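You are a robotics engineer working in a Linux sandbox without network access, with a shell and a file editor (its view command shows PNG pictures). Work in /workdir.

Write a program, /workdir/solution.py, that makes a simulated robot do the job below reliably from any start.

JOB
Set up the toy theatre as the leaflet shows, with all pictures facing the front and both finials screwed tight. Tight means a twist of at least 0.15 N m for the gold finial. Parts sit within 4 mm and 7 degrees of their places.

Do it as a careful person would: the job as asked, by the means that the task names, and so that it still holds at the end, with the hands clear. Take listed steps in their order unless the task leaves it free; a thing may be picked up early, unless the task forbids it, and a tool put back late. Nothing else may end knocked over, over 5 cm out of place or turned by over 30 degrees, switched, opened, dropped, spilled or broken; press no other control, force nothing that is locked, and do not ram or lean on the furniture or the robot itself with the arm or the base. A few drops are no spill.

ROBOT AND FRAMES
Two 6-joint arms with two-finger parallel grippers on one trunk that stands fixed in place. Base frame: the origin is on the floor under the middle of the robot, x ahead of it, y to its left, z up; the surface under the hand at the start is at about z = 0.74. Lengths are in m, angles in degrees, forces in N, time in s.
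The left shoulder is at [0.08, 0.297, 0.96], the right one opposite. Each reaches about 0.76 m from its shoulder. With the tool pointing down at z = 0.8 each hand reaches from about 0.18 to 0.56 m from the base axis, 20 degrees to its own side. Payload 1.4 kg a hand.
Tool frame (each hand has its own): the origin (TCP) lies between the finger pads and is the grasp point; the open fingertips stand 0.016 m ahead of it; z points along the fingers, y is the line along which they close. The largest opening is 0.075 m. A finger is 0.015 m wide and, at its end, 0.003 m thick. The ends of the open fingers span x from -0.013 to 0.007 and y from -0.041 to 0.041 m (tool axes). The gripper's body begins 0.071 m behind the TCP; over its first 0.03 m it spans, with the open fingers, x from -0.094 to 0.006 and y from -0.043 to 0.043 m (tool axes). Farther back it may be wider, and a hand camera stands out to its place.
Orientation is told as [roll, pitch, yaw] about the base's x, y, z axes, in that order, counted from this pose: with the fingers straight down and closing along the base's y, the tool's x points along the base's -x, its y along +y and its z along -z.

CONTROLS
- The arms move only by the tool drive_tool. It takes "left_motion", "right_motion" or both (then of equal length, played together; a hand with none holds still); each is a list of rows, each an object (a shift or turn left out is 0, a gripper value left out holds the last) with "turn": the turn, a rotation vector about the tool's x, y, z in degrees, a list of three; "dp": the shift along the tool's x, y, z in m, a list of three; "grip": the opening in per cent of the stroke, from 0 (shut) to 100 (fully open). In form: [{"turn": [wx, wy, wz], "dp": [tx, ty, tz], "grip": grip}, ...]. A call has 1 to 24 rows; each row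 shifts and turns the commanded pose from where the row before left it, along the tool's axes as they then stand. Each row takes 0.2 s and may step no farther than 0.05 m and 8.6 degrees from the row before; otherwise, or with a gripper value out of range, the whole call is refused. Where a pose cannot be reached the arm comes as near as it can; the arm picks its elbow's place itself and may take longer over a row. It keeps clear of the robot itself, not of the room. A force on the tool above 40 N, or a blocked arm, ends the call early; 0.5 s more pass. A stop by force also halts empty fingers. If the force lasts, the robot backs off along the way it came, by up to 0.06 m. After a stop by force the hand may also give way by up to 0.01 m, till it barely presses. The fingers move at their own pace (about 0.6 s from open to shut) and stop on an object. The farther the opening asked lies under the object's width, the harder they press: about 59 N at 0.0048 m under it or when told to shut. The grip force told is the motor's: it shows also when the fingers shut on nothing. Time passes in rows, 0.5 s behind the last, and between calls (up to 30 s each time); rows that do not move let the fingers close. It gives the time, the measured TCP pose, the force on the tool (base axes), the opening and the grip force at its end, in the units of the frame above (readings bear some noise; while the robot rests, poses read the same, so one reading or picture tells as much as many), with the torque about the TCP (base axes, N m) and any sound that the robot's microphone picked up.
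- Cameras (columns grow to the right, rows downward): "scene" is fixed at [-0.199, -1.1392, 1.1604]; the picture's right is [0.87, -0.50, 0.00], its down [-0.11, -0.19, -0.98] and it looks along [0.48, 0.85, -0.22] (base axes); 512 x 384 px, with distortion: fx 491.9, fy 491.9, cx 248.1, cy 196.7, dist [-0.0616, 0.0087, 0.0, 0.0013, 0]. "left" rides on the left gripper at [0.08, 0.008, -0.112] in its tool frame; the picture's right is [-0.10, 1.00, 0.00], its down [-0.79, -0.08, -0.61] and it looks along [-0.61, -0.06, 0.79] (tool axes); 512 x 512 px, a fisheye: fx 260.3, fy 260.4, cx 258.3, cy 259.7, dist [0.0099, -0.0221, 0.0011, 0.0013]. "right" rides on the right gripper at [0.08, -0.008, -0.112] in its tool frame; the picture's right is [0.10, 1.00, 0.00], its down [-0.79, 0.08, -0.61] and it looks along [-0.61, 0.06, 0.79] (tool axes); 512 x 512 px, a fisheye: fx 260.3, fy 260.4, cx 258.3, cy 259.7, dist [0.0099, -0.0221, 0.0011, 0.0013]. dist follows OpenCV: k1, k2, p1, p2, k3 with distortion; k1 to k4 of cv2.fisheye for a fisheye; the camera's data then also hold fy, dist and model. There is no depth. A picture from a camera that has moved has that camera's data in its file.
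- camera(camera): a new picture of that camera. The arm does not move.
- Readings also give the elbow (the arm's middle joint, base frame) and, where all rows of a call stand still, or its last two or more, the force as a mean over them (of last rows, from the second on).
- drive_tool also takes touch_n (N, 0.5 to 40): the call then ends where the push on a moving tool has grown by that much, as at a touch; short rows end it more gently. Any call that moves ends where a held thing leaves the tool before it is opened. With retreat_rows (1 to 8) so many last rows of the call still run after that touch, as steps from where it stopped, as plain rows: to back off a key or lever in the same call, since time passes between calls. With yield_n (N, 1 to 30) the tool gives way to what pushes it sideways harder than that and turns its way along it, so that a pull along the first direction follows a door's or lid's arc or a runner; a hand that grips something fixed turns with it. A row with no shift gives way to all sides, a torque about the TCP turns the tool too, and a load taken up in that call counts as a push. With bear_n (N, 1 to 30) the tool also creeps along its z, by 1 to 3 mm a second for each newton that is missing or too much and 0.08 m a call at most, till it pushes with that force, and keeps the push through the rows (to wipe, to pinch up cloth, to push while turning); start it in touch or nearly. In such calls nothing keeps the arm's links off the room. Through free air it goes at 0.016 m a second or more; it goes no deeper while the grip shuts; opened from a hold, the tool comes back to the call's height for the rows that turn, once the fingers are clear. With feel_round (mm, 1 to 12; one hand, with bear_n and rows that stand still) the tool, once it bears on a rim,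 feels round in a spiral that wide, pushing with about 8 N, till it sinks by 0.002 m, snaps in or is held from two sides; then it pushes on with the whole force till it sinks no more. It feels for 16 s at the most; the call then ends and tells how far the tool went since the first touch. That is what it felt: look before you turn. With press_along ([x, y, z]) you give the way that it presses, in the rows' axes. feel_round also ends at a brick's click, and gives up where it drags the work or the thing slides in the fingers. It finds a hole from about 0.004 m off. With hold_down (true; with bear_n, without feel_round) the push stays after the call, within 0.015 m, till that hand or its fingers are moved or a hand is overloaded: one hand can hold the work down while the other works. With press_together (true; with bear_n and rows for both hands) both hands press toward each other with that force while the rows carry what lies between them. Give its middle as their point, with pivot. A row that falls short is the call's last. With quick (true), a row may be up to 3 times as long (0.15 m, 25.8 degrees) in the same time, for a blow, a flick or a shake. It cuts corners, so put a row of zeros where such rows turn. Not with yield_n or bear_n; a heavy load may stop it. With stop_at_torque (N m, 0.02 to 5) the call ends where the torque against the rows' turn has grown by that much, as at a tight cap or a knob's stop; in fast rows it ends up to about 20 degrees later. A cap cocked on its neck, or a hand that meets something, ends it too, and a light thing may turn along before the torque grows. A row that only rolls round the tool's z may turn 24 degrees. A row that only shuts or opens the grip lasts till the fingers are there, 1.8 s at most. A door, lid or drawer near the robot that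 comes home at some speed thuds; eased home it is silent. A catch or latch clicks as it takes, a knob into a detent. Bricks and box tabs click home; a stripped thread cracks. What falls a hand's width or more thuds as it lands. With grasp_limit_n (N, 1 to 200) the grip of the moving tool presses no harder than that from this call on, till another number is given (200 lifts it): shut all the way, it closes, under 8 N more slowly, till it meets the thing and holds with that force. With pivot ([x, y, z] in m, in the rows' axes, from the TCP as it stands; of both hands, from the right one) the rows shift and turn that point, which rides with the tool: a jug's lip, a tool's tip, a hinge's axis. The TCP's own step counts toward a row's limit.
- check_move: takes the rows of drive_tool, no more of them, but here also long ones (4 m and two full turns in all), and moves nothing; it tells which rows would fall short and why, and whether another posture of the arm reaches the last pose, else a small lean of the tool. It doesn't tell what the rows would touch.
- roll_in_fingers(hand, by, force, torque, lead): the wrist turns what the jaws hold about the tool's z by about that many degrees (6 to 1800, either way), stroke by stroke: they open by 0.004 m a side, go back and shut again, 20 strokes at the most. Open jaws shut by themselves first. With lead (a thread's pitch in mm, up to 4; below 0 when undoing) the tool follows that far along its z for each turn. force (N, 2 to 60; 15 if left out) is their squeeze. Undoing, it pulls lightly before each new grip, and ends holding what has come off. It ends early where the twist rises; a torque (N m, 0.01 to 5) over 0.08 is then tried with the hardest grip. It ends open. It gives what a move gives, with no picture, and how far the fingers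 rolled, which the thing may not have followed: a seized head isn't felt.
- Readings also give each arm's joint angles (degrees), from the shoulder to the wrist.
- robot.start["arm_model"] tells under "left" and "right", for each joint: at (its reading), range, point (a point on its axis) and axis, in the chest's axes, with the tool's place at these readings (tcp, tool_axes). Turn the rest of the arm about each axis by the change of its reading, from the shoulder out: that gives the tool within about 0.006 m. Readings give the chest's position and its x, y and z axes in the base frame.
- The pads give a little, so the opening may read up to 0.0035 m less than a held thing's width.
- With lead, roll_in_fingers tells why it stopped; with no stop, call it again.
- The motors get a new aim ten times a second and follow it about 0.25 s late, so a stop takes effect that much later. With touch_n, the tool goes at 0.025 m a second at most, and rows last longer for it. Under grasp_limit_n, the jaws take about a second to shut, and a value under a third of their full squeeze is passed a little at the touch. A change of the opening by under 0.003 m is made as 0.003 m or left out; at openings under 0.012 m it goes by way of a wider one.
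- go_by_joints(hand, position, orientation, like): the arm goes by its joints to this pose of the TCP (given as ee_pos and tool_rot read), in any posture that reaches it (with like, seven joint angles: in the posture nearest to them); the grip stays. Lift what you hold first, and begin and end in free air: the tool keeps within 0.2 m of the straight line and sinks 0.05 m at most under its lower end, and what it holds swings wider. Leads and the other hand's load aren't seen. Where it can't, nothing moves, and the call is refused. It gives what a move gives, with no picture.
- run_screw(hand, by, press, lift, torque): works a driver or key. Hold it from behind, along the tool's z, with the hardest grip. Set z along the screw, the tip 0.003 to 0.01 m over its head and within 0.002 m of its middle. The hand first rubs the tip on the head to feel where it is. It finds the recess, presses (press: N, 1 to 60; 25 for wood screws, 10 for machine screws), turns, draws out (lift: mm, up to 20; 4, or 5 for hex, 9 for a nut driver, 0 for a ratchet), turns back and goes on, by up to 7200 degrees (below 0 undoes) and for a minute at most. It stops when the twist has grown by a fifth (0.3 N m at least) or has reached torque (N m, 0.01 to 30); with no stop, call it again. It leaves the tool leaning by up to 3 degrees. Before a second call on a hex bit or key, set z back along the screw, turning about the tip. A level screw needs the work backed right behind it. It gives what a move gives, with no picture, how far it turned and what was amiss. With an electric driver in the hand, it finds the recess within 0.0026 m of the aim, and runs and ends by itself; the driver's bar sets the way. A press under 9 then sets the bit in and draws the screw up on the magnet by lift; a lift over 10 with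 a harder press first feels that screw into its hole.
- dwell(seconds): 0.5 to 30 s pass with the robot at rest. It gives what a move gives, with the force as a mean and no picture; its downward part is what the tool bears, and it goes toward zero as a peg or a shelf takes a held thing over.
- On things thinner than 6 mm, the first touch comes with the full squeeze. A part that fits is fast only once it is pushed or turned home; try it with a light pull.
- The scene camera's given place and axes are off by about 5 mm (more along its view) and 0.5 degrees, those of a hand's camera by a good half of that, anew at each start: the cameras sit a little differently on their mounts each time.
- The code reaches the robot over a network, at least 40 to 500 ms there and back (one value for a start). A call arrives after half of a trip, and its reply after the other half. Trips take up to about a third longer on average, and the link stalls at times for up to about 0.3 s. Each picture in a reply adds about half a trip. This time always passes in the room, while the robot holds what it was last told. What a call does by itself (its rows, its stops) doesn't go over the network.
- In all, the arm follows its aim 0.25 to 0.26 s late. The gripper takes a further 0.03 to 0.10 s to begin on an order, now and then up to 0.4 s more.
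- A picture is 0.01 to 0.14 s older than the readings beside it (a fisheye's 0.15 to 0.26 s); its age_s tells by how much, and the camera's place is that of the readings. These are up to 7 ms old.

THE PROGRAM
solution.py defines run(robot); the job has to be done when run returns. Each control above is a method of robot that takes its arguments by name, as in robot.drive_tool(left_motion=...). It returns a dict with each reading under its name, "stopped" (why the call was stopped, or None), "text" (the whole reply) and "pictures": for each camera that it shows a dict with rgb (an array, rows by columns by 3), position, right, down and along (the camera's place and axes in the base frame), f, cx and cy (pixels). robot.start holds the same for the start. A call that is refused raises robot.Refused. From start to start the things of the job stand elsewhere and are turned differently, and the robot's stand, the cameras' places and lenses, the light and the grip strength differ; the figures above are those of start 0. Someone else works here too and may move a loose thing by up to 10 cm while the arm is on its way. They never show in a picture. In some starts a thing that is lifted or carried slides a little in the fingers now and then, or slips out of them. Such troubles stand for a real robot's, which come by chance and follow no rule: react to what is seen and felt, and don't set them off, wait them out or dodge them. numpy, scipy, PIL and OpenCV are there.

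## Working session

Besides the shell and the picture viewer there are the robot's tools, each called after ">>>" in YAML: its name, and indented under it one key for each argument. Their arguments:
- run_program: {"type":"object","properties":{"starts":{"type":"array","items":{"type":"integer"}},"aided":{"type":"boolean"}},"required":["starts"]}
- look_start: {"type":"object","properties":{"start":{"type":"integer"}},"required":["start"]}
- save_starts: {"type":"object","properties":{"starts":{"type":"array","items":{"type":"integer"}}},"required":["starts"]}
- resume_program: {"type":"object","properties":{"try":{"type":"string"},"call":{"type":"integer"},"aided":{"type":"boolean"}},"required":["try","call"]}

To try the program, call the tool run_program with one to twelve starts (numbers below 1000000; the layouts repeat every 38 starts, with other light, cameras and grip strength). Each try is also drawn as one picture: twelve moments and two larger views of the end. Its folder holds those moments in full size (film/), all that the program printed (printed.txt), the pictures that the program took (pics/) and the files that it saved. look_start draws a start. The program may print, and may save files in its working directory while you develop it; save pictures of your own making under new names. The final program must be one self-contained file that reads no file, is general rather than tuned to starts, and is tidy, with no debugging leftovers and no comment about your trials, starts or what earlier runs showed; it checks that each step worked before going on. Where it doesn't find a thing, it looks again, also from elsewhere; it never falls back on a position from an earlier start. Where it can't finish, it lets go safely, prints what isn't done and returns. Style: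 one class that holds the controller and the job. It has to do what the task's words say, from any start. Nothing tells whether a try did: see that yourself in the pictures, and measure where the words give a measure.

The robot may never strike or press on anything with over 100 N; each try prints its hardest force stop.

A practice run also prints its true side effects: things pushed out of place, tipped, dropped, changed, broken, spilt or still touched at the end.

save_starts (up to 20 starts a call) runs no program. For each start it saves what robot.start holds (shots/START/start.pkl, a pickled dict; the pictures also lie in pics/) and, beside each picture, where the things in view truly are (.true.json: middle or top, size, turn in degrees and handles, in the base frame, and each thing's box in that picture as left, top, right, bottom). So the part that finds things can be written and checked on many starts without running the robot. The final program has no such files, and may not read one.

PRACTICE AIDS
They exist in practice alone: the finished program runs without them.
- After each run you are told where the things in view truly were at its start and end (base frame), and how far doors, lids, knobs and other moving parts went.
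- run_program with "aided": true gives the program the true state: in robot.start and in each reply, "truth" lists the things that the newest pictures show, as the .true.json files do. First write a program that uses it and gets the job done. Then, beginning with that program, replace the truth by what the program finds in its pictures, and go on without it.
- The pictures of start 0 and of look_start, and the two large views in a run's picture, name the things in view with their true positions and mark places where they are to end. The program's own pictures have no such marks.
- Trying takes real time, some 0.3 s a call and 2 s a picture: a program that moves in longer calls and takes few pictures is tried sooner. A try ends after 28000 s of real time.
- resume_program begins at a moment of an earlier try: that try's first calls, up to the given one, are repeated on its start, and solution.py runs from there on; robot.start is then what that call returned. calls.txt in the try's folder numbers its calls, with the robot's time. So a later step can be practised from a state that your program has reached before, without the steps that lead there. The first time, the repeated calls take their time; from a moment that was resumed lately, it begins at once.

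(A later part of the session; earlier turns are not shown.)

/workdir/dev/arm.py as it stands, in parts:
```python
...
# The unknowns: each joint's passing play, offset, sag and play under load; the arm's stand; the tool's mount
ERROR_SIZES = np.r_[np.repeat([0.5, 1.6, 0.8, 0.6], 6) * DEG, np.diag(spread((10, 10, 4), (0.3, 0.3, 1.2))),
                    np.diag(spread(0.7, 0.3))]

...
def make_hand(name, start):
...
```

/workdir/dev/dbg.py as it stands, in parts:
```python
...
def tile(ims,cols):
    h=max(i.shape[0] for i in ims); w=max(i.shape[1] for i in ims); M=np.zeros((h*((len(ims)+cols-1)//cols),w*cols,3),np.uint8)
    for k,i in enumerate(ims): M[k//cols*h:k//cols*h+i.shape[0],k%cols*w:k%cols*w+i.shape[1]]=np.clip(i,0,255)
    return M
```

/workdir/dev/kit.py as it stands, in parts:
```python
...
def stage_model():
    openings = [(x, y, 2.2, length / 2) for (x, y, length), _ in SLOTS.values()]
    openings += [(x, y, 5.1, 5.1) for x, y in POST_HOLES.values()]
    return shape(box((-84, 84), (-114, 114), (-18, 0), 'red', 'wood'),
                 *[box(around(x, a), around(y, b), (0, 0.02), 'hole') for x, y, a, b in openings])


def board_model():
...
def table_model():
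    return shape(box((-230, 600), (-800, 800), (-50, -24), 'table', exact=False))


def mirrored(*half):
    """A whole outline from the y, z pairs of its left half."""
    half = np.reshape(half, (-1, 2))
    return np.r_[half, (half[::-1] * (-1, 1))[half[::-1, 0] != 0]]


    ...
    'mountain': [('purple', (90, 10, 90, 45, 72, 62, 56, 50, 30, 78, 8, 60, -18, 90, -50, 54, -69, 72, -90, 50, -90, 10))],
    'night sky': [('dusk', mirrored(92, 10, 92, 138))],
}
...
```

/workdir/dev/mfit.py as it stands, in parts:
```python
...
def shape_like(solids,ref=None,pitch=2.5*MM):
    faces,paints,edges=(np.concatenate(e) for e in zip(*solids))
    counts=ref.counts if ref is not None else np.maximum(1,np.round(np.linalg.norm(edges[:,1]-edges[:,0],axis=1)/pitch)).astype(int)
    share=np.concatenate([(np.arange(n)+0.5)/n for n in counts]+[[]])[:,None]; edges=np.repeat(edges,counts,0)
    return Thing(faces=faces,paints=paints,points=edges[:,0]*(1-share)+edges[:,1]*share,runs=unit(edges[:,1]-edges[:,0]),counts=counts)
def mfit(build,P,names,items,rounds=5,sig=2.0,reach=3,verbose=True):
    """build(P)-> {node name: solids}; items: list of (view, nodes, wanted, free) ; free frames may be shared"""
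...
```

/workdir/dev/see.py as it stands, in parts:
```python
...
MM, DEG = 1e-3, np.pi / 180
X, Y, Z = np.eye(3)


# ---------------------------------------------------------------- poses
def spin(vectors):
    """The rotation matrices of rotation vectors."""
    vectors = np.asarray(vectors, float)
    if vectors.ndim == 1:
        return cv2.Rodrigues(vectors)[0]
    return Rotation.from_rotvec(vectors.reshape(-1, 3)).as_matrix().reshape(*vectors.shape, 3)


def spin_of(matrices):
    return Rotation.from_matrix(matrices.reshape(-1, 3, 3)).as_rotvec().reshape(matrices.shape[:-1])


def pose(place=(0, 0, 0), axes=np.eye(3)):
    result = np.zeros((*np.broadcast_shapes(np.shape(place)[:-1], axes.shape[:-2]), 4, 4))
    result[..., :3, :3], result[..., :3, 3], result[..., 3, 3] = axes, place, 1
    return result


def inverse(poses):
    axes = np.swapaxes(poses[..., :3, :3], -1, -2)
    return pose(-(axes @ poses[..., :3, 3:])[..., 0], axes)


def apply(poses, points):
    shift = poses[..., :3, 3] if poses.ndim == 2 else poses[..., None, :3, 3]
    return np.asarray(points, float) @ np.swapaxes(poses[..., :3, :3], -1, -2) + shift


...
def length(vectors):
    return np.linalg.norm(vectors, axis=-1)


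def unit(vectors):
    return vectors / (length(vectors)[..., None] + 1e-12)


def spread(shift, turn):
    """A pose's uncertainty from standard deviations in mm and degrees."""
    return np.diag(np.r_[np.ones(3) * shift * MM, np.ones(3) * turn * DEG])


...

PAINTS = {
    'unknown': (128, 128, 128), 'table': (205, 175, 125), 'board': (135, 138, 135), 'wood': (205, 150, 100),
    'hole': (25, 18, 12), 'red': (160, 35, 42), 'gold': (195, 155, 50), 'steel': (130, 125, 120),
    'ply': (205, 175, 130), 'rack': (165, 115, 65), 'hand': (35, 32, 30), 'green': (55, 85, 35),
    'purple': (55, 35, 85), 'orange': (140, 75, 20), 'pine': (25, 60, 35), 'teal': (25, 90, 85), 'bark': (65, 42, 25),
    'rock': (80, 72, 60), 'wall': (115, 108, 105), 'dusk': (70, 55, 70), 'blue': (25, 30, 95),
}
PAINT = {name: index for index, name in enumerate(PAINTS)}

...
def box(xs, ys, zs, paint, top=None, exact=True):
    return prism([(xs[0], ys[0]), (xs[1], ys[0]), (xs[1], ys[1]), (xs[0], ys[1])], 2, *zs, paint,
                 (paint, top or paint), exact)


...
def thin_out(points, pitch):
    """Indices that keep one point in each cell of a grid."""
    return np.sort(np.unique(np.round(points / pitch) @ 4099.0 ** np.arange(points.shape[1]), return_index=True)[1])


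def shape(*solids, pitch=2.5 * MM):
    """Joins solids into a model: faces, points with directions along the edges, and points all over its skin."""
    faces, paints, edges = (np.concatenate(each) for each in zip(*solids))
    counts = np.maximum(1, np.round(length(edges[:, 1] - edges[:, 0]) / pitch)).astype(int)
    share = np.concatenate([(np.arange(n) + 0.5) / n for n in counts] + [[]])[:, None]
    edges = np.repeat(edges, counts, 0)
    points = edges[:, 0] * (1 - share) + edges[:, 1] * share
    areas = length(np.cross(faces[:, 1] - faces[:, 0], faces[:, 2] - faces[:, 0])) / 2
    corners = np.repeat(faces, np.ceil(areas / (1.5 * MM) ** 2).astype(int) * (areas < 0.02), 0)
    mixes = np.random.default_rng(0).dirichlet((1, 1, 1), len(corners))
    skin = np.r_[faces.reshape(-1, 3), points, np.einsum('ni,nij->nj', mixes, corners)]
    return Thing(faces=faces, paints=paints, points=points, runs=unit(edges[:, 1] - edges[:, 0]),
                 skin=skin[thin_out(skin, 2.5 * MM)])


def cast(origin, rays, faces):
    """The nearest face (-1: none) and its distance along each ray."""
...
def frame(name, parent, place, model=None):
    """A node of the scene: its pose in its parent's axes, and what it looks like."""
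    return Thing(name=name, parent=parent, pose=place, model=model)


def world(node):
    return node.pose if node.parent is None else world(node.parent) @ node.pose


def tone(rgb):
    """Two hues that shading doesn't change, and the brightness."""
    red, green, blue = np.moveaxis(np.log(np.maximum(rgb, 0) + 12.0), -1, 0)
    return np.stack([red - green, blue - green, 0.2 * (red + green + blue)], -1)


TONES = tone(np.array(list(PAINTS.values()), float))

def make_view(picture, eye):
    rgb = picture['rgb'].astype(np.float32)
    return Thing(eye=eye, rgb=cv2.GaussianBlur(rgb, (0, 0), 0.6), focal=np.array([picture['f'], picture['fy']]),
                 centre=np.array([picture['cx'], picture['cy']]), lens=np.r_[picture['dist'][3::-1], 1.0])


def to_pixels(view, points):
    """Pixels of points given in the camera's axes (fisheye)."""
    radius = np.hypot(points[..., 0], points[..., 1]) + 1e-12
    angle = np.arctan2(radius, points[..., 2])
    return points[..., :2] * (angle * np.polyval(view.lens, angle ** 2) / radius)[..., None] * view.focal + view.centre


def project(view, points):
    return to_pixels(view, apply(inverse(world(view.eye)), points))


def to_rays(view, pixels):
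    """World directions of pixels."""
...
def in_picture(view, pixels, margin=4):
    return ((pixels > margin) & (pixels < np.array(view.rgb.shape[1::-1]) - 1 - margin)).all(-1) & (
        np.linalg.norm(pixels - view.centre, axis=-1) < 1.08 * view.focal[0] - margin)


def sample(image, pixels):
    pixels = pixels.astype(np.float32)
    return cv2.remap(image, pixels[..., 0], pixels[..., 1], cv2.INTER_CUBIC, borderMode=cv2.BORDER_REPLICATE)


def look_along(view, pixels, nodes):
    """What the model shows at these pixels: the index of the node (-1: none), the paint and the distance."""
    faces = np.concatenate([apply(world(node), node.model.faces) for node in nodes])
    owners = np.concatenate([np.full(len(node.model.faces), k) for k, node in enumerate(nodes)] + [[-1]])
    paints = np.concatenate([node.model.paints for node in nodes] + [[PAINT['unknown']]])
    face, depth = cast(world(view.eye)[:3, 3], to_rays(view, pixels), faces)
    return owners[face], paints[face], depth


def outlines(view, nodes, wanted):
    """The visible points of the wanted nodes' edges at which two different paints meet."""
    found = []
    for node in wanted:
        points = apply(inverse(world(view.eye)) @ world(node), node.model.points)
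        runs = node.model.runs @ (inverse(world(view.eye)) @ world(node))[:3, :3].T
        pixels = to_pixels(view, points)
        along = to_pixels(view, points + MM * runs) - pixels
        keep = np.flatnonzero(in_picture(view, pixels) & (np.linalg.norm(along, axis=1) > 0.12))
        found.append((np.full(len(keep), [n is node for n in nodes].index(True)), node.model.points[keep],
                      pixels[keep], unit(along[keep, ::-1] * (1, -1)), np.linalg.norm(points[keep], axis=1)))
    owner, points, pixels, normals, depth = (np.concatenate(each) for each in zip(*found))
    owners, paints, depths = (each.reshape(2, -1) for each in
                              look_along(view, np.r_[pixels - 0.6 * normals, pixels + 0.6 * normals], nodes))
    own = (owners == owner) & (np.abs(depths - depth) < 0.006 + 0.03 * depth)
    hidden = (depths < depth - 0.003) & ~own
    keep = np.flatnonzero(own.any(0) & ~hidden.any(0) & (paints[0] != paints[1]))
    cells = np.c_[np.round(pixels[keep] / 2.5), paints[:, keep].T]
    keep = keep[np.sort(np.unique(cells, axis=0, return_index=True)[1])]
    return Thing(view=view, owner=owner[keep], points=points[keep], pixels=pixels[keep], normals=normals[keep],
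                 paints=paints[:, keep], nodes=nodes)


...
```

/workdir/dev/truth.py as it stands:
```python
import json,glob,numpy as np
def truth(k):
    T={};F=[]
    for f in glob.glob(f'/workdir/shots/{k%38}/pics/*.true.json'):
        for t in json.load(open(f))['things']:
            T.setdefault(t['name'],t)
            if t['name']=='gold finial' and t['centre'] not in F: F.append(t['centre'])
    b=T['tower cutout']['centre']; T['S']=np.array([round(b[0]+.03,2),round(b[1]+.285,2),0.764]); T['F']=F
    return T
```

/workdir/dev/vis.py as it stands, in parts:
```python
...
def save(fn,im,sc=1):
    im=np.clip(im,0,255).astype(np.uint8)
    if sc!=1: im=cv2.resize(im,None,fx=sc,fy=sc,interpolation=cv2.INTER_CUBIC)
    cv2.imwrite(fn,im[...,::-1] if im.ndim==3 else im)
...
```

View /workdir/tmp/a.png

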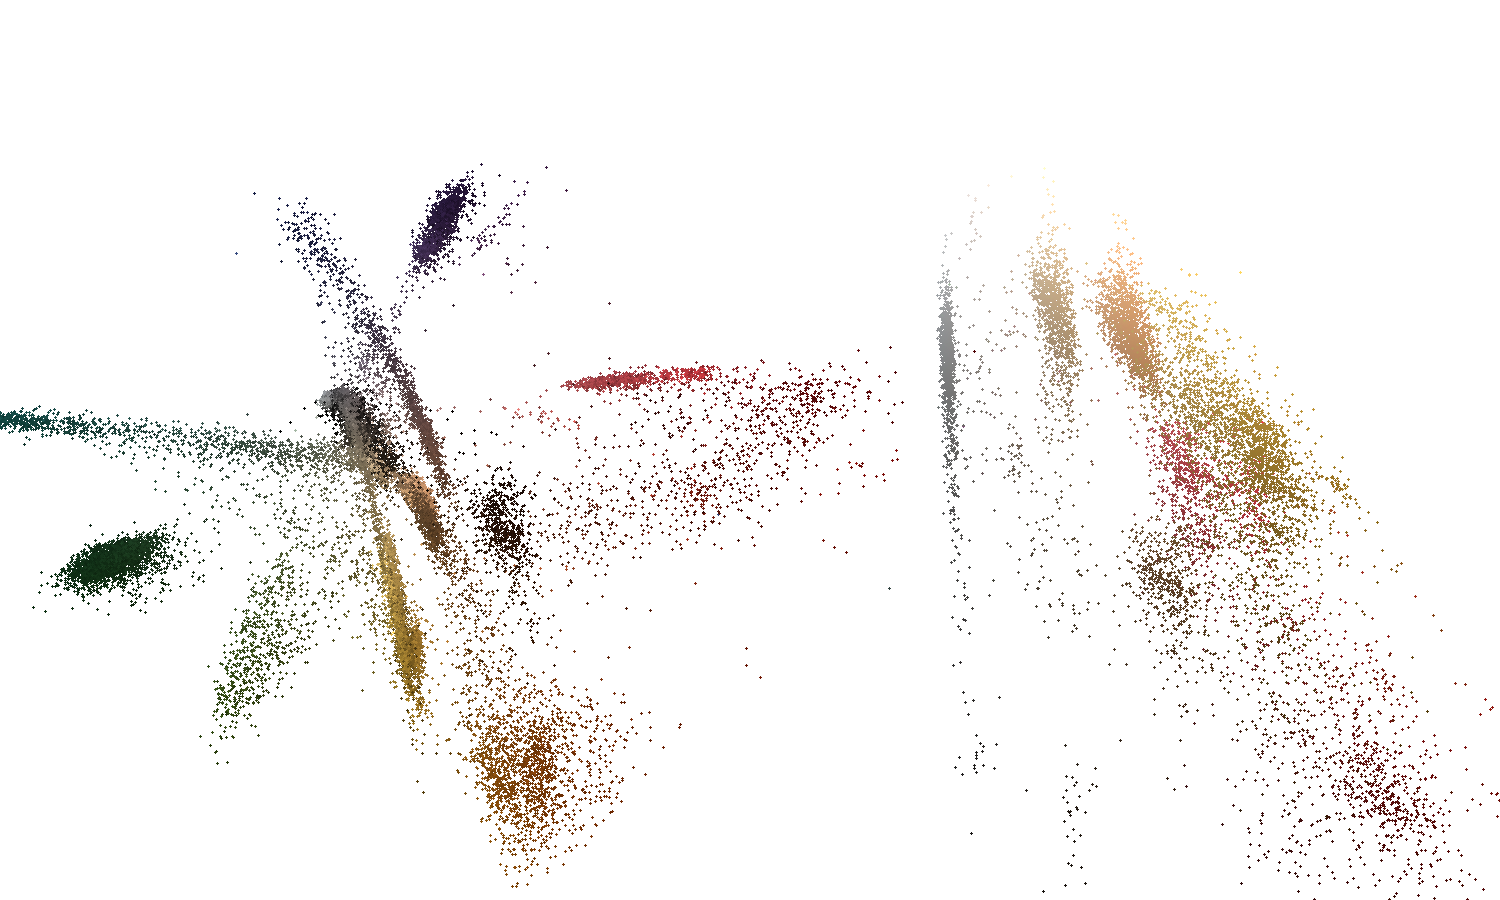

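```bash
cd /workdir && df -h . | tail -1 && ls runs/009_start0 runs/009_start0/pics | head -30 && head -c 1200 runs/009_start0/calls.txt
python - <<'E'
s=open('dev/see.py').read()
a=s.index("PAINTS = {"); b=s.index("PAINT = {")
s=s[:a]+'''PAINTS = {  # as they look where the board is an even grey of 135
    'unknown': (128, 128, 128), 'table': (185, 160, 126), 'board': (135, 135, 135), 'wood': (197, 147, 103),
    'rack': (91, 64, 38), 'hole': (19, 10, 5), 'ply': (165, 138, 100), 'hand': (36, 33, 31), 'red': (140, 38, 39),
    'gold': (153, 120, 48), 'steel': (120, 118, 115), 'green': (56, 72, 25), 'purple': (43, 27, 59),
    'orange': (120, 61, 9), 'pine': (18, 47, 22), 'teal': (19, 67, 61), 'bark': (39, 18, 7), 'rock': (61, 56, 50),
    'wall': (107, 101, 92), 'dusk': (87, 64, 63), 'night': (35, 36, 72),
}
'''+s[b:]
a=s.index("def make_view("); b=s.index("def to_pixels(")
s=s[:a]+'''def make_view(picture, eye):
    """A picture seen from the frame 'eye', with its colours balanced on the grey of the board."""
    view = Thing(eye=eye, rgb=cv2.GaussianBlur(picture['rgb'].astype(np.float32), (0, 0), 0.6),
                 focal=np.array([picture['f'], picture['fy']]), centre=np.array([picture['cx'], picture['cy']]),
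                 lens=np.r_[picture['dist'][3::-1], 1.0])
    spots = np.mgrid[0.2:0.72:0.015, -0.5:0.5:0.015, TABLE_HEIGHT:1].reshape(3, -1).T
    pixels = project(view, spots)
    colours = sample(view.rgb, pixels[None])[0][in_picture(view, pixels, 20)]
    greys = colours[(colours.max(1) < 1.22 * colours.min(1)) & (colours.min(1) > 70)]
    if len(greys) > 40:
        view.rgb *= 135 / np.median(greys, 0)
    return view


'''+s[b:]
s=s.replace("X, Y, Z = np.eye(3)\n","X, Y, Z = np.eye(3)\nTABLE_HEIGHT = 0.74\n")
a=s.index("def look_along("); b=s.index("def outlines(")
s=s[:a]+'''def look_along(view, pixels, nodes):
    """What the model shows at these pixels: the index of the node (-1: none), the paint and the distance."""
    origin, rays = world(view.eye)[:3, 3], to_rays(view, pixels)
    owners, paints, depths = np.full(len(rays), -1), np.full(len(rays), PAINT['unknown']), np.full(len(rays), 9.0)
    for index, node in enumerate(nodes):
        place = world(node)
        middle = apply(place, node.model.middle) - origin
        some = np.flatnonzero(middle @ middle - np.maximum(rays @ middle, 0) ** 2 < node.model.radius ** 2)
        if len(some):
            face, depth = cast(origin, rays[some], apply(place, node.model.faces))
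            nearer = depth < depths[some]
            some = some[nearer]
            owners[some], paints[some], depths[some] = index, node.model.paints[face[nearer]], depth[nearer]
    return owners, paints, depths


'''+s[b:]
s=s.replace("""    return Thing(faces=faces, paints=paints, points=points, runs=unit(edges[:, 1] - edges[:, 0]),
                 skin=skin[thin_out(skin, 2.5 * MM)])""","""    middle = (skin.min(0) + skin.max(0)) / 2
    return Thing(faces=faces, paints=paints, points=points, runs=unit(edges[:, 1] - edges[:, 0]),
                 skin=skin[thin_out(skin, 2.5 * MM)], middle=middle, radius=length(skin - middle).max())""")
s=s.replace("""    cells = np.c_[np.round(pixels[keep] / 2.5), paints[:, keep].T]
    keep = keep[np.sort(np.unique(cells, axis=0, return_index=True)[1])]
""","""    keep = keep[thin_out(np.c_[pixels[keep] / 2.5, paints[:, keep].T], 1)]
""")
open('dev/see.py','w').write(s)
m=open('dev/mfit.py').read()
m=m.replace("counts=counts)","counts=counts,middle=faces.mean((0,1)),radius=length(faces-faces.mean((0,1))).max())")
open('dev/mfit.py','w').write(m)
a=open('dev/arm.py').read()
a=a.replace("np.repeat([0.5, 1.6, 0.8, 0.6], 6) * DEG","np.outer([0.35, 0.8, 0.5, 0.4], [1, 0.6, 0.6, 1, 1.3, 1.5]).ravel() * DEG").replace("spread(0.7, 0.3)","spread(1.5, 1.7)")
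open('dev/arm.py','w').write(a)
k=open('dev/kit.py').read()
k=k.replace("'night sky': [('dusk', mirrored(92, 10, 92, 138))],","'night sky': [('dusk', mirrored(92, 10, 92, 75)), ('night', mirrored(92, 75, 92, 138))],")
open('dev/kit.py','w').write(k)
E
cat > dev/find.py <<'E'
from arm import *


# ---------------------------------------------------------------- searching pictures

def likeness(colours, paints):
    """How much the colours look like these paints, from 0 to 1; shade and sheen count less than hue."""
    miss, tones = tone(colours) - TONES[paints], TONES[paints]
    vivid, ray = length(tones[..., :2]), unit(tones[..., :2] + 1e-6)
    paler = np.sum(miss[..., :2] * ray, -1) / (0.05 + 0.22 * vivid)
    other = (miss[..., 0] * ray[..., 1] - miss[..., 1] * ray[..., 0]) / (0.05 + 0.07 * vivid)
    return (1 + (paler ** 2 + other ** 2 + (miss[..., 2] / 0.35) ** 2) / 6) ** -3 * (paints != PAINT['unknown'])


def resting(model, up):
    """The model's pose with this side up, its middle over the origin and its lowest point at height 0."""
    axes = Rotation.align_vectors([Z], [up])[0].as_matrix()
    skin = model.skin @ axes.T
    return pose(-np.r_[(axes @ model.middle)[:2], skin[:, 2].min()], axes)


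def stencil(model, rest):
    """Points that are seen from above on the resting model, their paints, and points on the floor around it."""
    skin = apply(rest, model.skin)
    pitch = max(2 * MM, np.sqrt(np.prod(np.ptp(skin, axis=0)[:2]) / 160))
    low, high = skin.min(0) - 3 * pitch, skin.max(0) + 3 * pitch
    grid = np.mgrid[low[0]:high[0]:pitch, low[1]:high[1]:pitch, 0:1].reshape(3, -1).T
    rays = unit(grid - 2 * Z)
    face, depth = cast(2 * Z, rays, apply(rest, model.faces))
    apart = cKDTree(skin[:, :2]).query(grid[:, :2])[0]
    rim = grid[(face < 0) & (apart > 5 * MM) & (apart < 5 * MM + 1.2 * pitch)]
    return (2 * Z + rays * depth[:, None])[face >= 0], model.paints[face[face >= 0]], rim[::len(rim) // 40 + 1]


def suggest(view, nodes, model, ups, turns, most):
    """Poses at which the model, lying on the known things, would explain colours that these don't explain."""
    grid = np.mgrid[0:view.rgb.shape[0]:2, 0:view.rgb.shape[1]:2].transpose(1, 2, 0)[..., ::-1] + 0.0
    colours, origin = view.rgb[::2, ::2], world(view.eye)[:3, 3]
    _, behind, depths = (each.reshape(grid.shape[:2]) for each in look_along(view, grid.reshape(-1, 2), nodes))
    explained = np.max([likeness(colours, np.roll(behind, step, axis)) for step in (-1, 1) for axis in (0, 1)], 0)
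    floors = origin + to_rays(view, grid) * depths[..., None]
    clear = in_picture(view, grid) & (behind != PAINT['hand']) & (depths < 0.7)
    own = np.unique(model.paints)
    evidence = np.stack([(likeness(colours, paint) - explained) * clear for paint in own] + [0 * explained])
    evidence[own.size] = -np.maximum(evidence.max(0), 0)
    evidence = ndimage.gaussian_filter(evidence, (0, 0.8, 0.8))
    evidence[:, [0, -1]] = evidence[:, :, [0, -1]] = 0
    scored = []
    for up in ups:
        rest = resting(model, up)
        points, paints, rim = stencil(model, rest)
        layers = np.r_[np.searchsorted(own, paints), np.full(len(rim), own.size)]
        weights = np.r_[np.full(len(points), 1 / len(points)), np.full(len(rim), 0.8 / len(rim))]
        main = np.bincount(layers[:len(points)]).argmax()
        mine = points[layers[:len(points)] == main]
        anchor = mine[length(mine - mine.mean(0)).argmin()]
        seeds = floors[(evidence[main] > 0.2) & (floors[..., 2] < TABLE_HEIGHT + 0.035)]
        seeds = seeds + (origin - seeds) * anchor[2] / (origin[2] - seeds[:, 2:])
        seeds = seeds[thin_out(seeds[:, :2], max(3 * MM, model.radius / 14))]
        for turn in turns if len(seeds) else ():
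            poses = pose(seeds, spin(turn * Z)) @ pose(-anchor)
            cells = to_pixels(view, apply(inverse(world(view.eye)) @ poses, np.r_[points, rim])) / 2
            cells = np.clip(np.round(cells).astype(int), 0, np.array(grid.shape[1::-1]) - 1)
            scores = evidence[layers, cells[..., 1], cells[..., 0]] @ weights
            scored += [(scores[k], id(up), poses[k] @ rest) for k in np.argsort(-scores)[:4] if scores[k] > 0.1]
    chosen = []
    for score, kind, place in sorted(scored, key=lambda each: -each[0]):
        if len(chosen) < most and not any(kind == other and alike(model, place, taken) for _, other, taken in chosen):
            chosen.append((score, kind, place))
    return [(score, place) for score, _, place in chosen]


def alike(model, first, second):
    corners = model.skin[::40]
    return length(apply(first, corners) - apply(second, corners)).mean() < 0.3 * model.radius + 0.015


def agreement(views, nodes, node):
    """How much of the node the pictures should show, and how well the colours there match its paints."""
    seen, matches = [], []
    for view in views:
        pixels = project(view, apply(world(node), node.model.skin[::3]))
        pixels = pixels[thin_out(pixels, 3)]
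        inside = pixels[in_picture(view, pixels)]
        owners, paints, _ = look_along(view, inside, nodes)
        own = (owners == [each is node for each in nodes].index(True)) & (paints != PAINT['unknown'])
        seen.append(own.sum() / len(pixels))
        if own.any():
            matches.append(likeness(sample(view.rgb, inside[None, own])[0], paints[own]))
    return max(seen), np.concatenate(matches).mean() if matches else 0.0
E
cat > tmp/f1.py <<'E'
import sys; sys.path.insert(0,'dev')
from find import *
from dbg import *
from truth import truth
st,bd,tb=stage_model(),board_model(),table_model()
mat=shape(box((-84,84),(-114,114),(0,18),'red','wood'),box((-120,120),(-150,150),(0,0.1),'board'))
for k in range(int(sys.argv[1]),38,int(sys.argv[2])):
    s=pickle.load(open(f'shots/{k}/start.pkl','rb')); T=truth(k); out=[]
    for n in('left','right'):
        t=time.time(); h=make_hand(n,s); v=make_view(s['pictures'][n],h.eye)
        fl=frame('floor',None,pose([0,0,TABLE_HEIGHT+0.006]),shape(box((150,900),(-700,700),(-1,0),'unknown',exact=False)))
        c=suggest(v,[fl,h.tool]+h.fingers,mat,[Z],np.arange(-30,31,6)*DEG,3)
        out.append(f'{n} {time.time()-t:.1f}s '+' '.join(f'{sc:.2f} {np.round((P[:2,3]-T["S"][:2])*1e3)} {spin_of(P[:3,:3])[2]/DEG:.0f};' for sc,P in c[:2]))
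    print(k,*out)
E
OMP_NUM_THREADS=1 python tmp/f1.py 0 1
```

```text
/dev/vda        252G  1.8G   80G   3% /
runs/009_start0:
calls.txt
film
film.png
log.txt
pics
printed.txt
shots.pkl
solution.py

runs/009_start0/pics:
000_left.json
000_left.png
000_right.json
000_right.png
000_scene.json
000_scene.png
003_left.json
003_left.png
005_left.json
005_left.png
008_left.json
008_left.png
011_left.json
011_left.png
022_left.json
022_left.png
1 1.2 s go_by_joints
2 2.5 s drive_tool
3 2.6 s camera
4 3.8 s drive_tool
5 4.0 s camera
6 6.5 s drive_tool
7 6.7 s camera
8 7.8 s drive_tool
9 8.8 s drive_tool
10 9.0 s camera
11 10.7 s drive_tool
12 12.2 s drive_tool
13 13.7 s drive_tool
14 15.1 s drive_tool
15 16.6 s drive_tool
16 18.1 s drive_tool
17 19.6 s drive_tool
18 21.1 s drive_tool
19 21.2 s camera
20 22.4 s drive_tool
21 24.5 s drive_tool
0 left 0.2s 0.20 [-21. -78.] -18; 0.11 [-231.  108.] 12; right 0.2s 0.29 [-29. -61.] -30; 0.19 [25. -3.] -30;
1 left 0.2s 0.13 [-44. 106.] 6; 0.11 [ 26. -84.] -12; right 0.2s 0.25 [ 39. -34.] -30; 0.15 [14. 33.] 0;
2 left 0.2s 0.18 [ -52. -126.] -30; 0.13 [-247.  -21.] -6; right 0.2s 0.16 [-192.    2.] -6; 0.12 [-244. -226.] 6;
3 left 0.2s 0.24 [ 11. -13.] -18; 0.12 [ 14. -79.] 24; right 0.2s 0.32 [ 5. 22.] -6;
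4 left 0.3s 0.24 [ 27. -79.] -30; right 0.3s 0.30 [14. 13.] -30; 0.22 [24.  3.] 30;
5 left 0.2s 0.12 [-261.  283.] 0; right 0.2s 0.31 [-16.  21.] -12; 0.19 [-71. 109.] 12;
6 left 0.2s 0.11 [  4. -74.] -30; 0.11 [-238.   32.] 0; right 0.2s 0.18 [-19.  95.] 30; 0.17 [-207.   44.] 0;
7 left 0.2s 0.34 [-3. -4.] 0; 0.11 [-57.  69.] 30; right 0.3s 0.17 [-63. 421.] -30; 0.15 [41. 36.] -30;
8 left 0.3s 0.17 [  10. -127.] -30; 0.13 [-210.   36.] 0; right 0.3s 0.21 [-12.   5.] -6; 0.20 [-101.  378.] -6;
9 left 0.2s 0.20 [ 24. -33.] -30; right 0.2s 0.32 [  5. -24.] -18; 0.21 [-2. 20.] 30;
10 left 0.2s 0.26 [-19. -84.] -30; right 0.2s 0.29 [ 26. -19.] -30; 0.12 [ 34. -20.] 24;
11 left 0.2s 0.25 [34. -1.] 0; 0.12 [-45.  78.] 24; right 0.2s 0.31 [ 49. -21.] -30; 0.22 [23. 19.] 12;
12 left 0.1s 0.16 [-247.  173.] 6; 0.14 [-260.  256.] 6; right 0.2s 0.32 [-35.  -6.] 0;
13 left 0.2s 0.15 [  -6. -111.] -24; 0.11 [-220.  -16.] 0; right 0.2s 0.26 [  6. -10.] 0;
14 left 0.2s 0.29 [-42.  32.] -12; 0.11 [-102.   76.] 30; right 0.3s 0.24 [38.  5.] -30; 0.16 [-73. 407.] 12;
15 left 0.2s 0.26 [ -4. -11.] -12; 0.11 [  6. -56.] 30; right 0.2s 0.22 [12.  3.] -30; 0.19 [-96. 383.] -18;
16 left 0.3s 0.13 [ 54. 126.] -30; right 0.2s 0.31 [-15. -68.] -30; 0.26 [ -7. -12.] 12;
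17 left 0.2s 0.12 [-199.  204.] 24; right 0.3s 0.22 [-46. 426.] -30; 0.18 [69. 23.] -18;
18 left 0.4s 0.15 [ -55. -128.] 0; 0.13 [15. 96.] -30; right 0.3s 0.33 [ 29. -14.] -30; 0.18 [-119.  364.] -6;
19 left 0.2s 0.24 [ 10. -27.] -12; 0.11 [-246.   79.] 12; right 0.3s 0.31 [29. 11.] -30; 0.25 [28. 12.] 24;
20 left 0.3s 0.20 [ 41. -61.] -18; right 0.3s 0.28 [ 15. -42.] -30; 0.13 [  7. -74.] 18;
21 left 0.2s 0.14 [ -22. -115.] -18; 0.13 [-234.   34.] 6; right 0.2s 0.18 [-190.    4.] -6;
22 left 0.2s 0.20 [ -25. -112.] -30; right 0.2s 0.27 [ 42. -16.] -30; 0.19 [-105.  366.] 0;
23 left 0.2s 0.29 [-16.  16.] -12; 0.12 [-59.  63.] 30; right 0.3s 0.19 [-69. 383.] -6; 0.17 [10. 62.] -6;
24 left 0.2s 0.14 [-164.  277.] 30; right 0.2s 0.27 [16. 42.] -24; 0.18 [-34.  65.] 18;
25 left 0.3s 0.21 [17.  1.] -18; 0.13 [-56.  91.] 18; right 0.3s 0.26 [65.  3.] -30; 0.16 [-191.  374.] -12;
26 left 0.3s 0.17 [ 45. -76.] 0; 0.13 [-36. 105.] 6; right 0.3s 0.30 [50. -6.] -30; 0.24 [24. 53.] 0;
27 left 0.3s 0.23 [ 51. -48.] -30; right 0.2s 0.19 [82. 25.] 0; 0.18 [-193.   25.] 0;
28 left 0.2s 0.22 [20.  4.] -18; right 0.3s 0.21 [17. -5.] -30; 0.19 [-87. 368.] -30;
29 left 0.3s 0.12 [ 45. -13.] -30; right 0.3s 0.19 [21. 70.] -12; 0.17 [-170.  422.] -18;
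30 left 0.2s 0.32 [ -4. -71.] -24; 0.11 [ -0. -97.] 30; right 0.2s 0.24 [27. 75.] -12; 0.20 [-19. 108.] 30;
31 left 0.2s 0.17 [ 53. -34.] -30; 0.12 [   8. -104.] -30; right 0.3s 0.20 [-86. 377.] -30; 0.19 [34. 21.] -30;
32 left 0.2s 0.30 [ 41. -26.] -18; 0.14 [43.  8.] 30; right 0.3s 0.24 [ 6. 31.] -12; 0.17 [  3. 403.] -30;
33 left 0.2s 0.32 [-7.  2.] -6; 0.12 [-58.  93.] 24; right 0.2s 0.36 [27.  2.] 0;
34 left 0.4s 0.29 [4. 3.] 0; 0.19 [ 15. -58.] 30; right 0.3s 0.24 [ 12. -74.] -30; 0.21 [-102.  361.] -18;
35 left 0.2s 0.13 [-228.  235.] 30; 0.11 [ 30. 147.] -30; right 0.2s 0.28 [10.  2.] -18; 0.21 [-24.  42.] 30;
36 left 0.3s 0.16 [ -34. -112.] -30; right 0.2s 0.18 [-227.    6.] 0; 0.11 [  -7. -408.] 30;
37 left 0.5s  right 0.2s 0.25 [-17.   8.] -12;
```

```bash
cd /workdir && python - <<'E'
s=open('dev/find.py').read()
s=s.replace("evidence[own.size] = -np.maximum(evidence.max(0), 0)","evidence[own.size] = -np.maximum(evidence[np.flatnonzero(own != PAINT['board'])].max(0), 0)")
open('dev/find.py','w').write(s)
E
sed -i "s/(-1,0),'unknown'/(-1,0),'table'/" tmp/f1.py; OMP_NUM_THREADS=1 python tmp/f1.py 0 2; cat > tmp/f2.py <<'E'
import sys; sys.path.insert(0,'dev')
from find import *
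from dbg import *
ims=[]
for k,n in((2,'right'),(21,'left'),(36,'right')):
    s=pickle.load(open(f'shots/{k}/start.pkl','rb')); h=make_hand(n,s); v=make_view(s['pictures'][n],h.eye)
    L=lambda p:likeness(v.rgb,np.array(PAINT[p]))
    ims+=[v.rgb,255*np.dstack([L('wood'),L('table'),L('board')]),255*np.dstack([L('red'),L('gold'),L('hole')])]
save('tmp/a.png',tile([i[60:400] for i in ims],3))
E
python tmp/f2.py
```

```text
0 left 0.2s 0.26 [-24. -99.] -12; 0.18 [-23. 115.] 12; right 0.2s 0.29 [-33. -69.] -24; 0.22 [ 20. -29.] 6;
2 left 0.2s 0.24 [ -57. -134.] -24; 0.20 [-39.  68.] 12; right 0.2s 
4 left 0.2s 0.15 [ 28. -93.] -30; 0.12 [-16. 143.] 12; right 0.2s 0.28 [ 4. 17.] -6;
6 left 0.2s 0.25 [-42.  90.] 18; 0.16 [ -16. -100.] -30; right 0.2s 0.20 [-12. 101.] 18; 0.13 [ -35. -204.] 0;
8 left 0.2s 0.21 [-26.  77.] 18; 0.18 [ 33. -62.] -24; right 0.2s 0.46 [-12.   5.] -6;
10 left 0.2s 0.30 [ -0. -51.] -18; 0.18 [-25.  98.] 18; right 0.2s 0.30 [ 12. -11.] 0; 0.17 [ 0. 72.] 30;
12 left 0.1s  right 0.2s 0.15 [ -53. -123.] -6;
14 left 0.2s 0.41 [-39.   6.] -12; 0.18 [-46.  90.] 30; right 0.2s 0.28 [27. 21.] -6; 0.20 [-11. -73.] -24;
16 left 0.2s 0.23 [52. 14.] 6; 0.19 [  3. 109.] 18; right 0.2s 0.27 [ -8. -51.] -6;
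18 left 0.2s 0.27 [ 4. 31.] 12; 0.24 [ -41. -119.] -6; right 0.2s 0.20 [ 28. -56.] -30; 0.16 [ -34. -101.] -18;
20 left 0.2s 0.13 [ 42. -74.] -18; right 0.2s 0.31 [ 14. -11.] -6; 0.22 [ 14. -77.] 18;
22 left 0.2s 0.24 [ -19. -111.] -18; 0.21 [-24.  97.] 12; right 0.2s 0.32 [22.  8.] 0; 0.20 [-15. -85.] -30;
24 left 0.1s 0.20 [ -4. 126.] -6; 0.17 [ 7. 70.] 30; right 0.2s 0.35 [ 14. -24.] 0; 0.18 [22. 58.] -24;
26 left 0.2s 0.29 [ 51. -64.] -6; 0.25 [-2. 71.] 24; right 0.2s 0.39 [ 24. -11.] -6;
28 left 0.2s 0.33 [23. -3.] -12; 0.18 [-26. 110.] 18; right 0.2s 0.42 [  0. -11.] 0;
30 left 0.2s 0.31 [ -4. -46.] -12; right 0.2s 0.25 [34. 41.] 12; 0.17 [-23. 125.] 24;
32 left 0.2s 0.45 [ 39. -17.] -6; 0.30 [-4. 61.] 30; right 0.3s 0.51 [ 7. 12.] 0; 0.24 [-31.  95.] 30;
34 left 0.2s 0.44 [ 9. -9.] -6; 0.18 [ 20. -65.] 30; right 0.2s 0.35 [-3. -9.] 0;
36 left 0.2s 0.13 [ -42. -130.] -18; 0.10 [-49. 163.] -6; right 0.2s 
```

View /workdir/tmp/a.png

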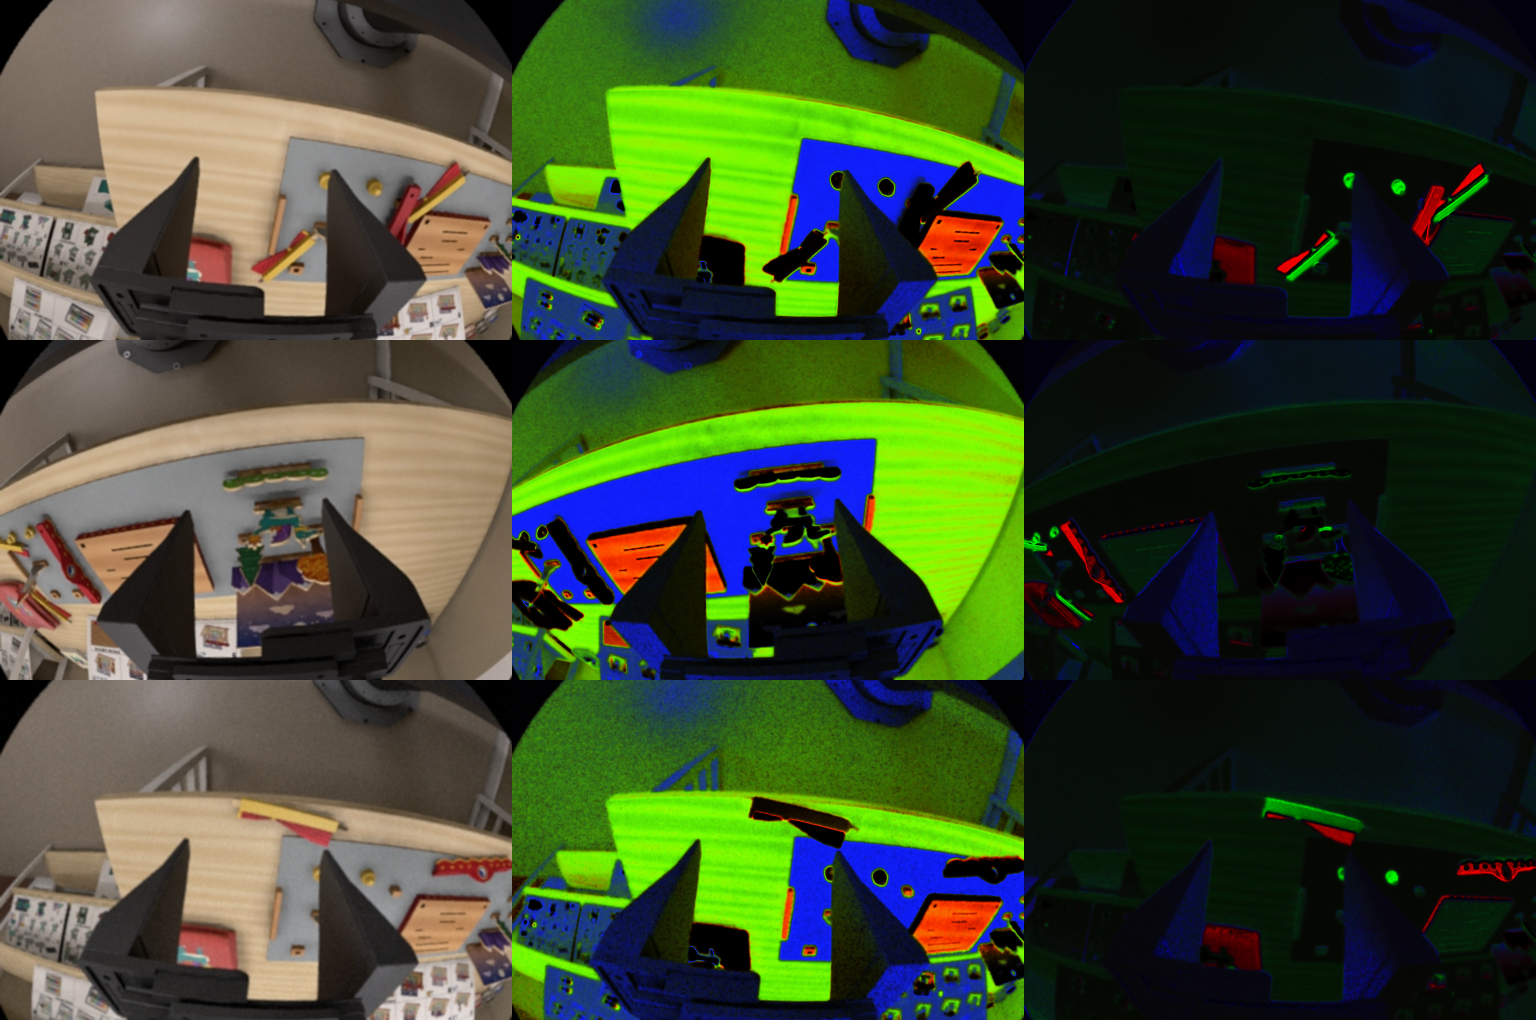

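```bash
cd /workdir && cat > tmp/f3.py <<'E'
import sys; sys.path.insert(0,'dev')
from find import *
from dbg import *
mat=shape(box((-84,84),(-114,114),(0,18),'red','wood'),box((-120,120),(-150,150),(0,0.1),'board'))
r=resting(mat,Z); p,pa,rim=stencil(mat,r); print(r,len(p),np.bincount(pa),len(rim),p.min(0),p.max(0))
for n in('wood','table','board'): print(n,[float(likeness(np.array(PAINTS[m],float),np.array(PAINT[n])).round(2)) for m in('wood','table','board')])
E
python tmp/f3.py
```

```text
[[ 1.  0.  0. -0.]
 [ 0.  1.  0. -0.]
 [ 0.  0.  1. -0.]
 [ 0.  0.  0.  1.]] 180 [ 0  0 92 88] 29 [-0.12 -0.15  0.  ] [0.11 0.15 0.02]
wood [1.0, 0.49, 0.07]
table [0.28, 1.0, 0.13]
board [0.0, 0.01, 1.0]
```

```bash
cd /workdir && python - <<'E'
s=open('dev/find.py').read()
a=s.index("        main = np.bincount"); b=s.index("            cells = to_pixels")
s=s[:a]+'''        main = np.bincount(layers[:len(points)], paints != PAINT['board']).argmax()
        anchors = points[layers[:len(points)] == main]
        anchors = anchors[len(anchors) // 8::len(anchors) // 4 + 1]
        pitch = max(3 * MM, model.radius / 16)
        seeds = floors[(evidence[main] > 0.25) & (floors[..., 2] < TABLE_HEIGHT + 0.035)]
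        seeds = seeds[thin_out(seeds[:, :2], pitch)][:, None]
        seeds = seeds + (origin - seeds) * anchors[:, 2:] / (origin[2] - seeds[..., 2:])
        for turn in turns if len(seeds) else ():
            middles = (seeds - anchors @ spin(turn * Z).T).reshape(-1, 3)
            poses = pose(middles[thin_out(middles, pitch)], spin(turn * Z))
'''+s[b:]
open('dev/find.py','w').write(s)
E
OMP_NUM_THREADS=1 python tmp/f1.py 0 2
```

```text
0 left 0.2s 0.36 [-14.  22.] -6; right 0.2s 0.34 [-33. -46.] 0;
2 left 0.2s 0.38 [-34. -13.] -6; right 0.2s 0.28 [-20. -40.] -6; 0.25 [ 8. 28.] 24;
4 left 0.2s 0.32 [ 37. -12.] 0; right 0.2s 0.37 [-15.  24.] 0;
6 left 0.2s 0.48 [-20.   3.] -6; right 0.2s 0.40 [11.  2.] 0;
8 left 0.2s 0.46 [  4. -17.] 0; right 0.2s 0.52 [-29.   4.] 0;
10 left 0.2s 0.41 [-35.  -5.] 6; right 0.2s 0.40 [ -9. -19.] -6;
12 left 0.1s 0.19 [-44. 102.] 0; 0.16 [24. 79.] -24; right 0.2s 0.34 [-54.  -8.] 0;
14 left 0.2s 0.45 [-53.  11.] -12; right 0.2s 0.40 [ 6. 12.] -6;
16 left 0.2s 0.33 [24.  3.] 0; right 0.2s 0.33 [-32. -62.] -6;
18 left 0.2s 0.39 [-24.  13.] -6; right 0.2s 0.40 [-3.  4.] -6;
20 left 0.2s 0.30 [  8. -30.] 6; right 0.2s 0.43 [-12. -14.] 0;
22 left 0.2s 0.42 [1. 2.] 0; right 0.2s 0.50 [0. 3.] 0;
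24 left 0.1s 0.21 [ -3. 162.] -6; 0.17 [-25. 101.] 30; right 0.2s 0.43 [ -5. -10.] 0;
26 left 0.2s 0.44 [ 14. -26.] 12; right 0.2s 0.47 [  8. -24.] 0;
28 left 0.2s 0.41 [8. 2.] 0; right 0.2s 0.49 [-16. -13.] 0;
30 left 0.2s 0.40 [-28. -48.] 0; right 0.2s 0.39 [ 0. 27.] 0;
32 left 0.3s 0.50 [ 18. -16.] 0; right 0.3s 0.57 [ 2. 14.] 0;
34 left 0.2s 0.48 [ -1. -21.] 0; right 0.2s 0.41 [-21. -18.] 0;
36 left 0.2s 0.24 [  4. -15.] 6; right 0.2s 0.30 [-15.  17.] 0;
```

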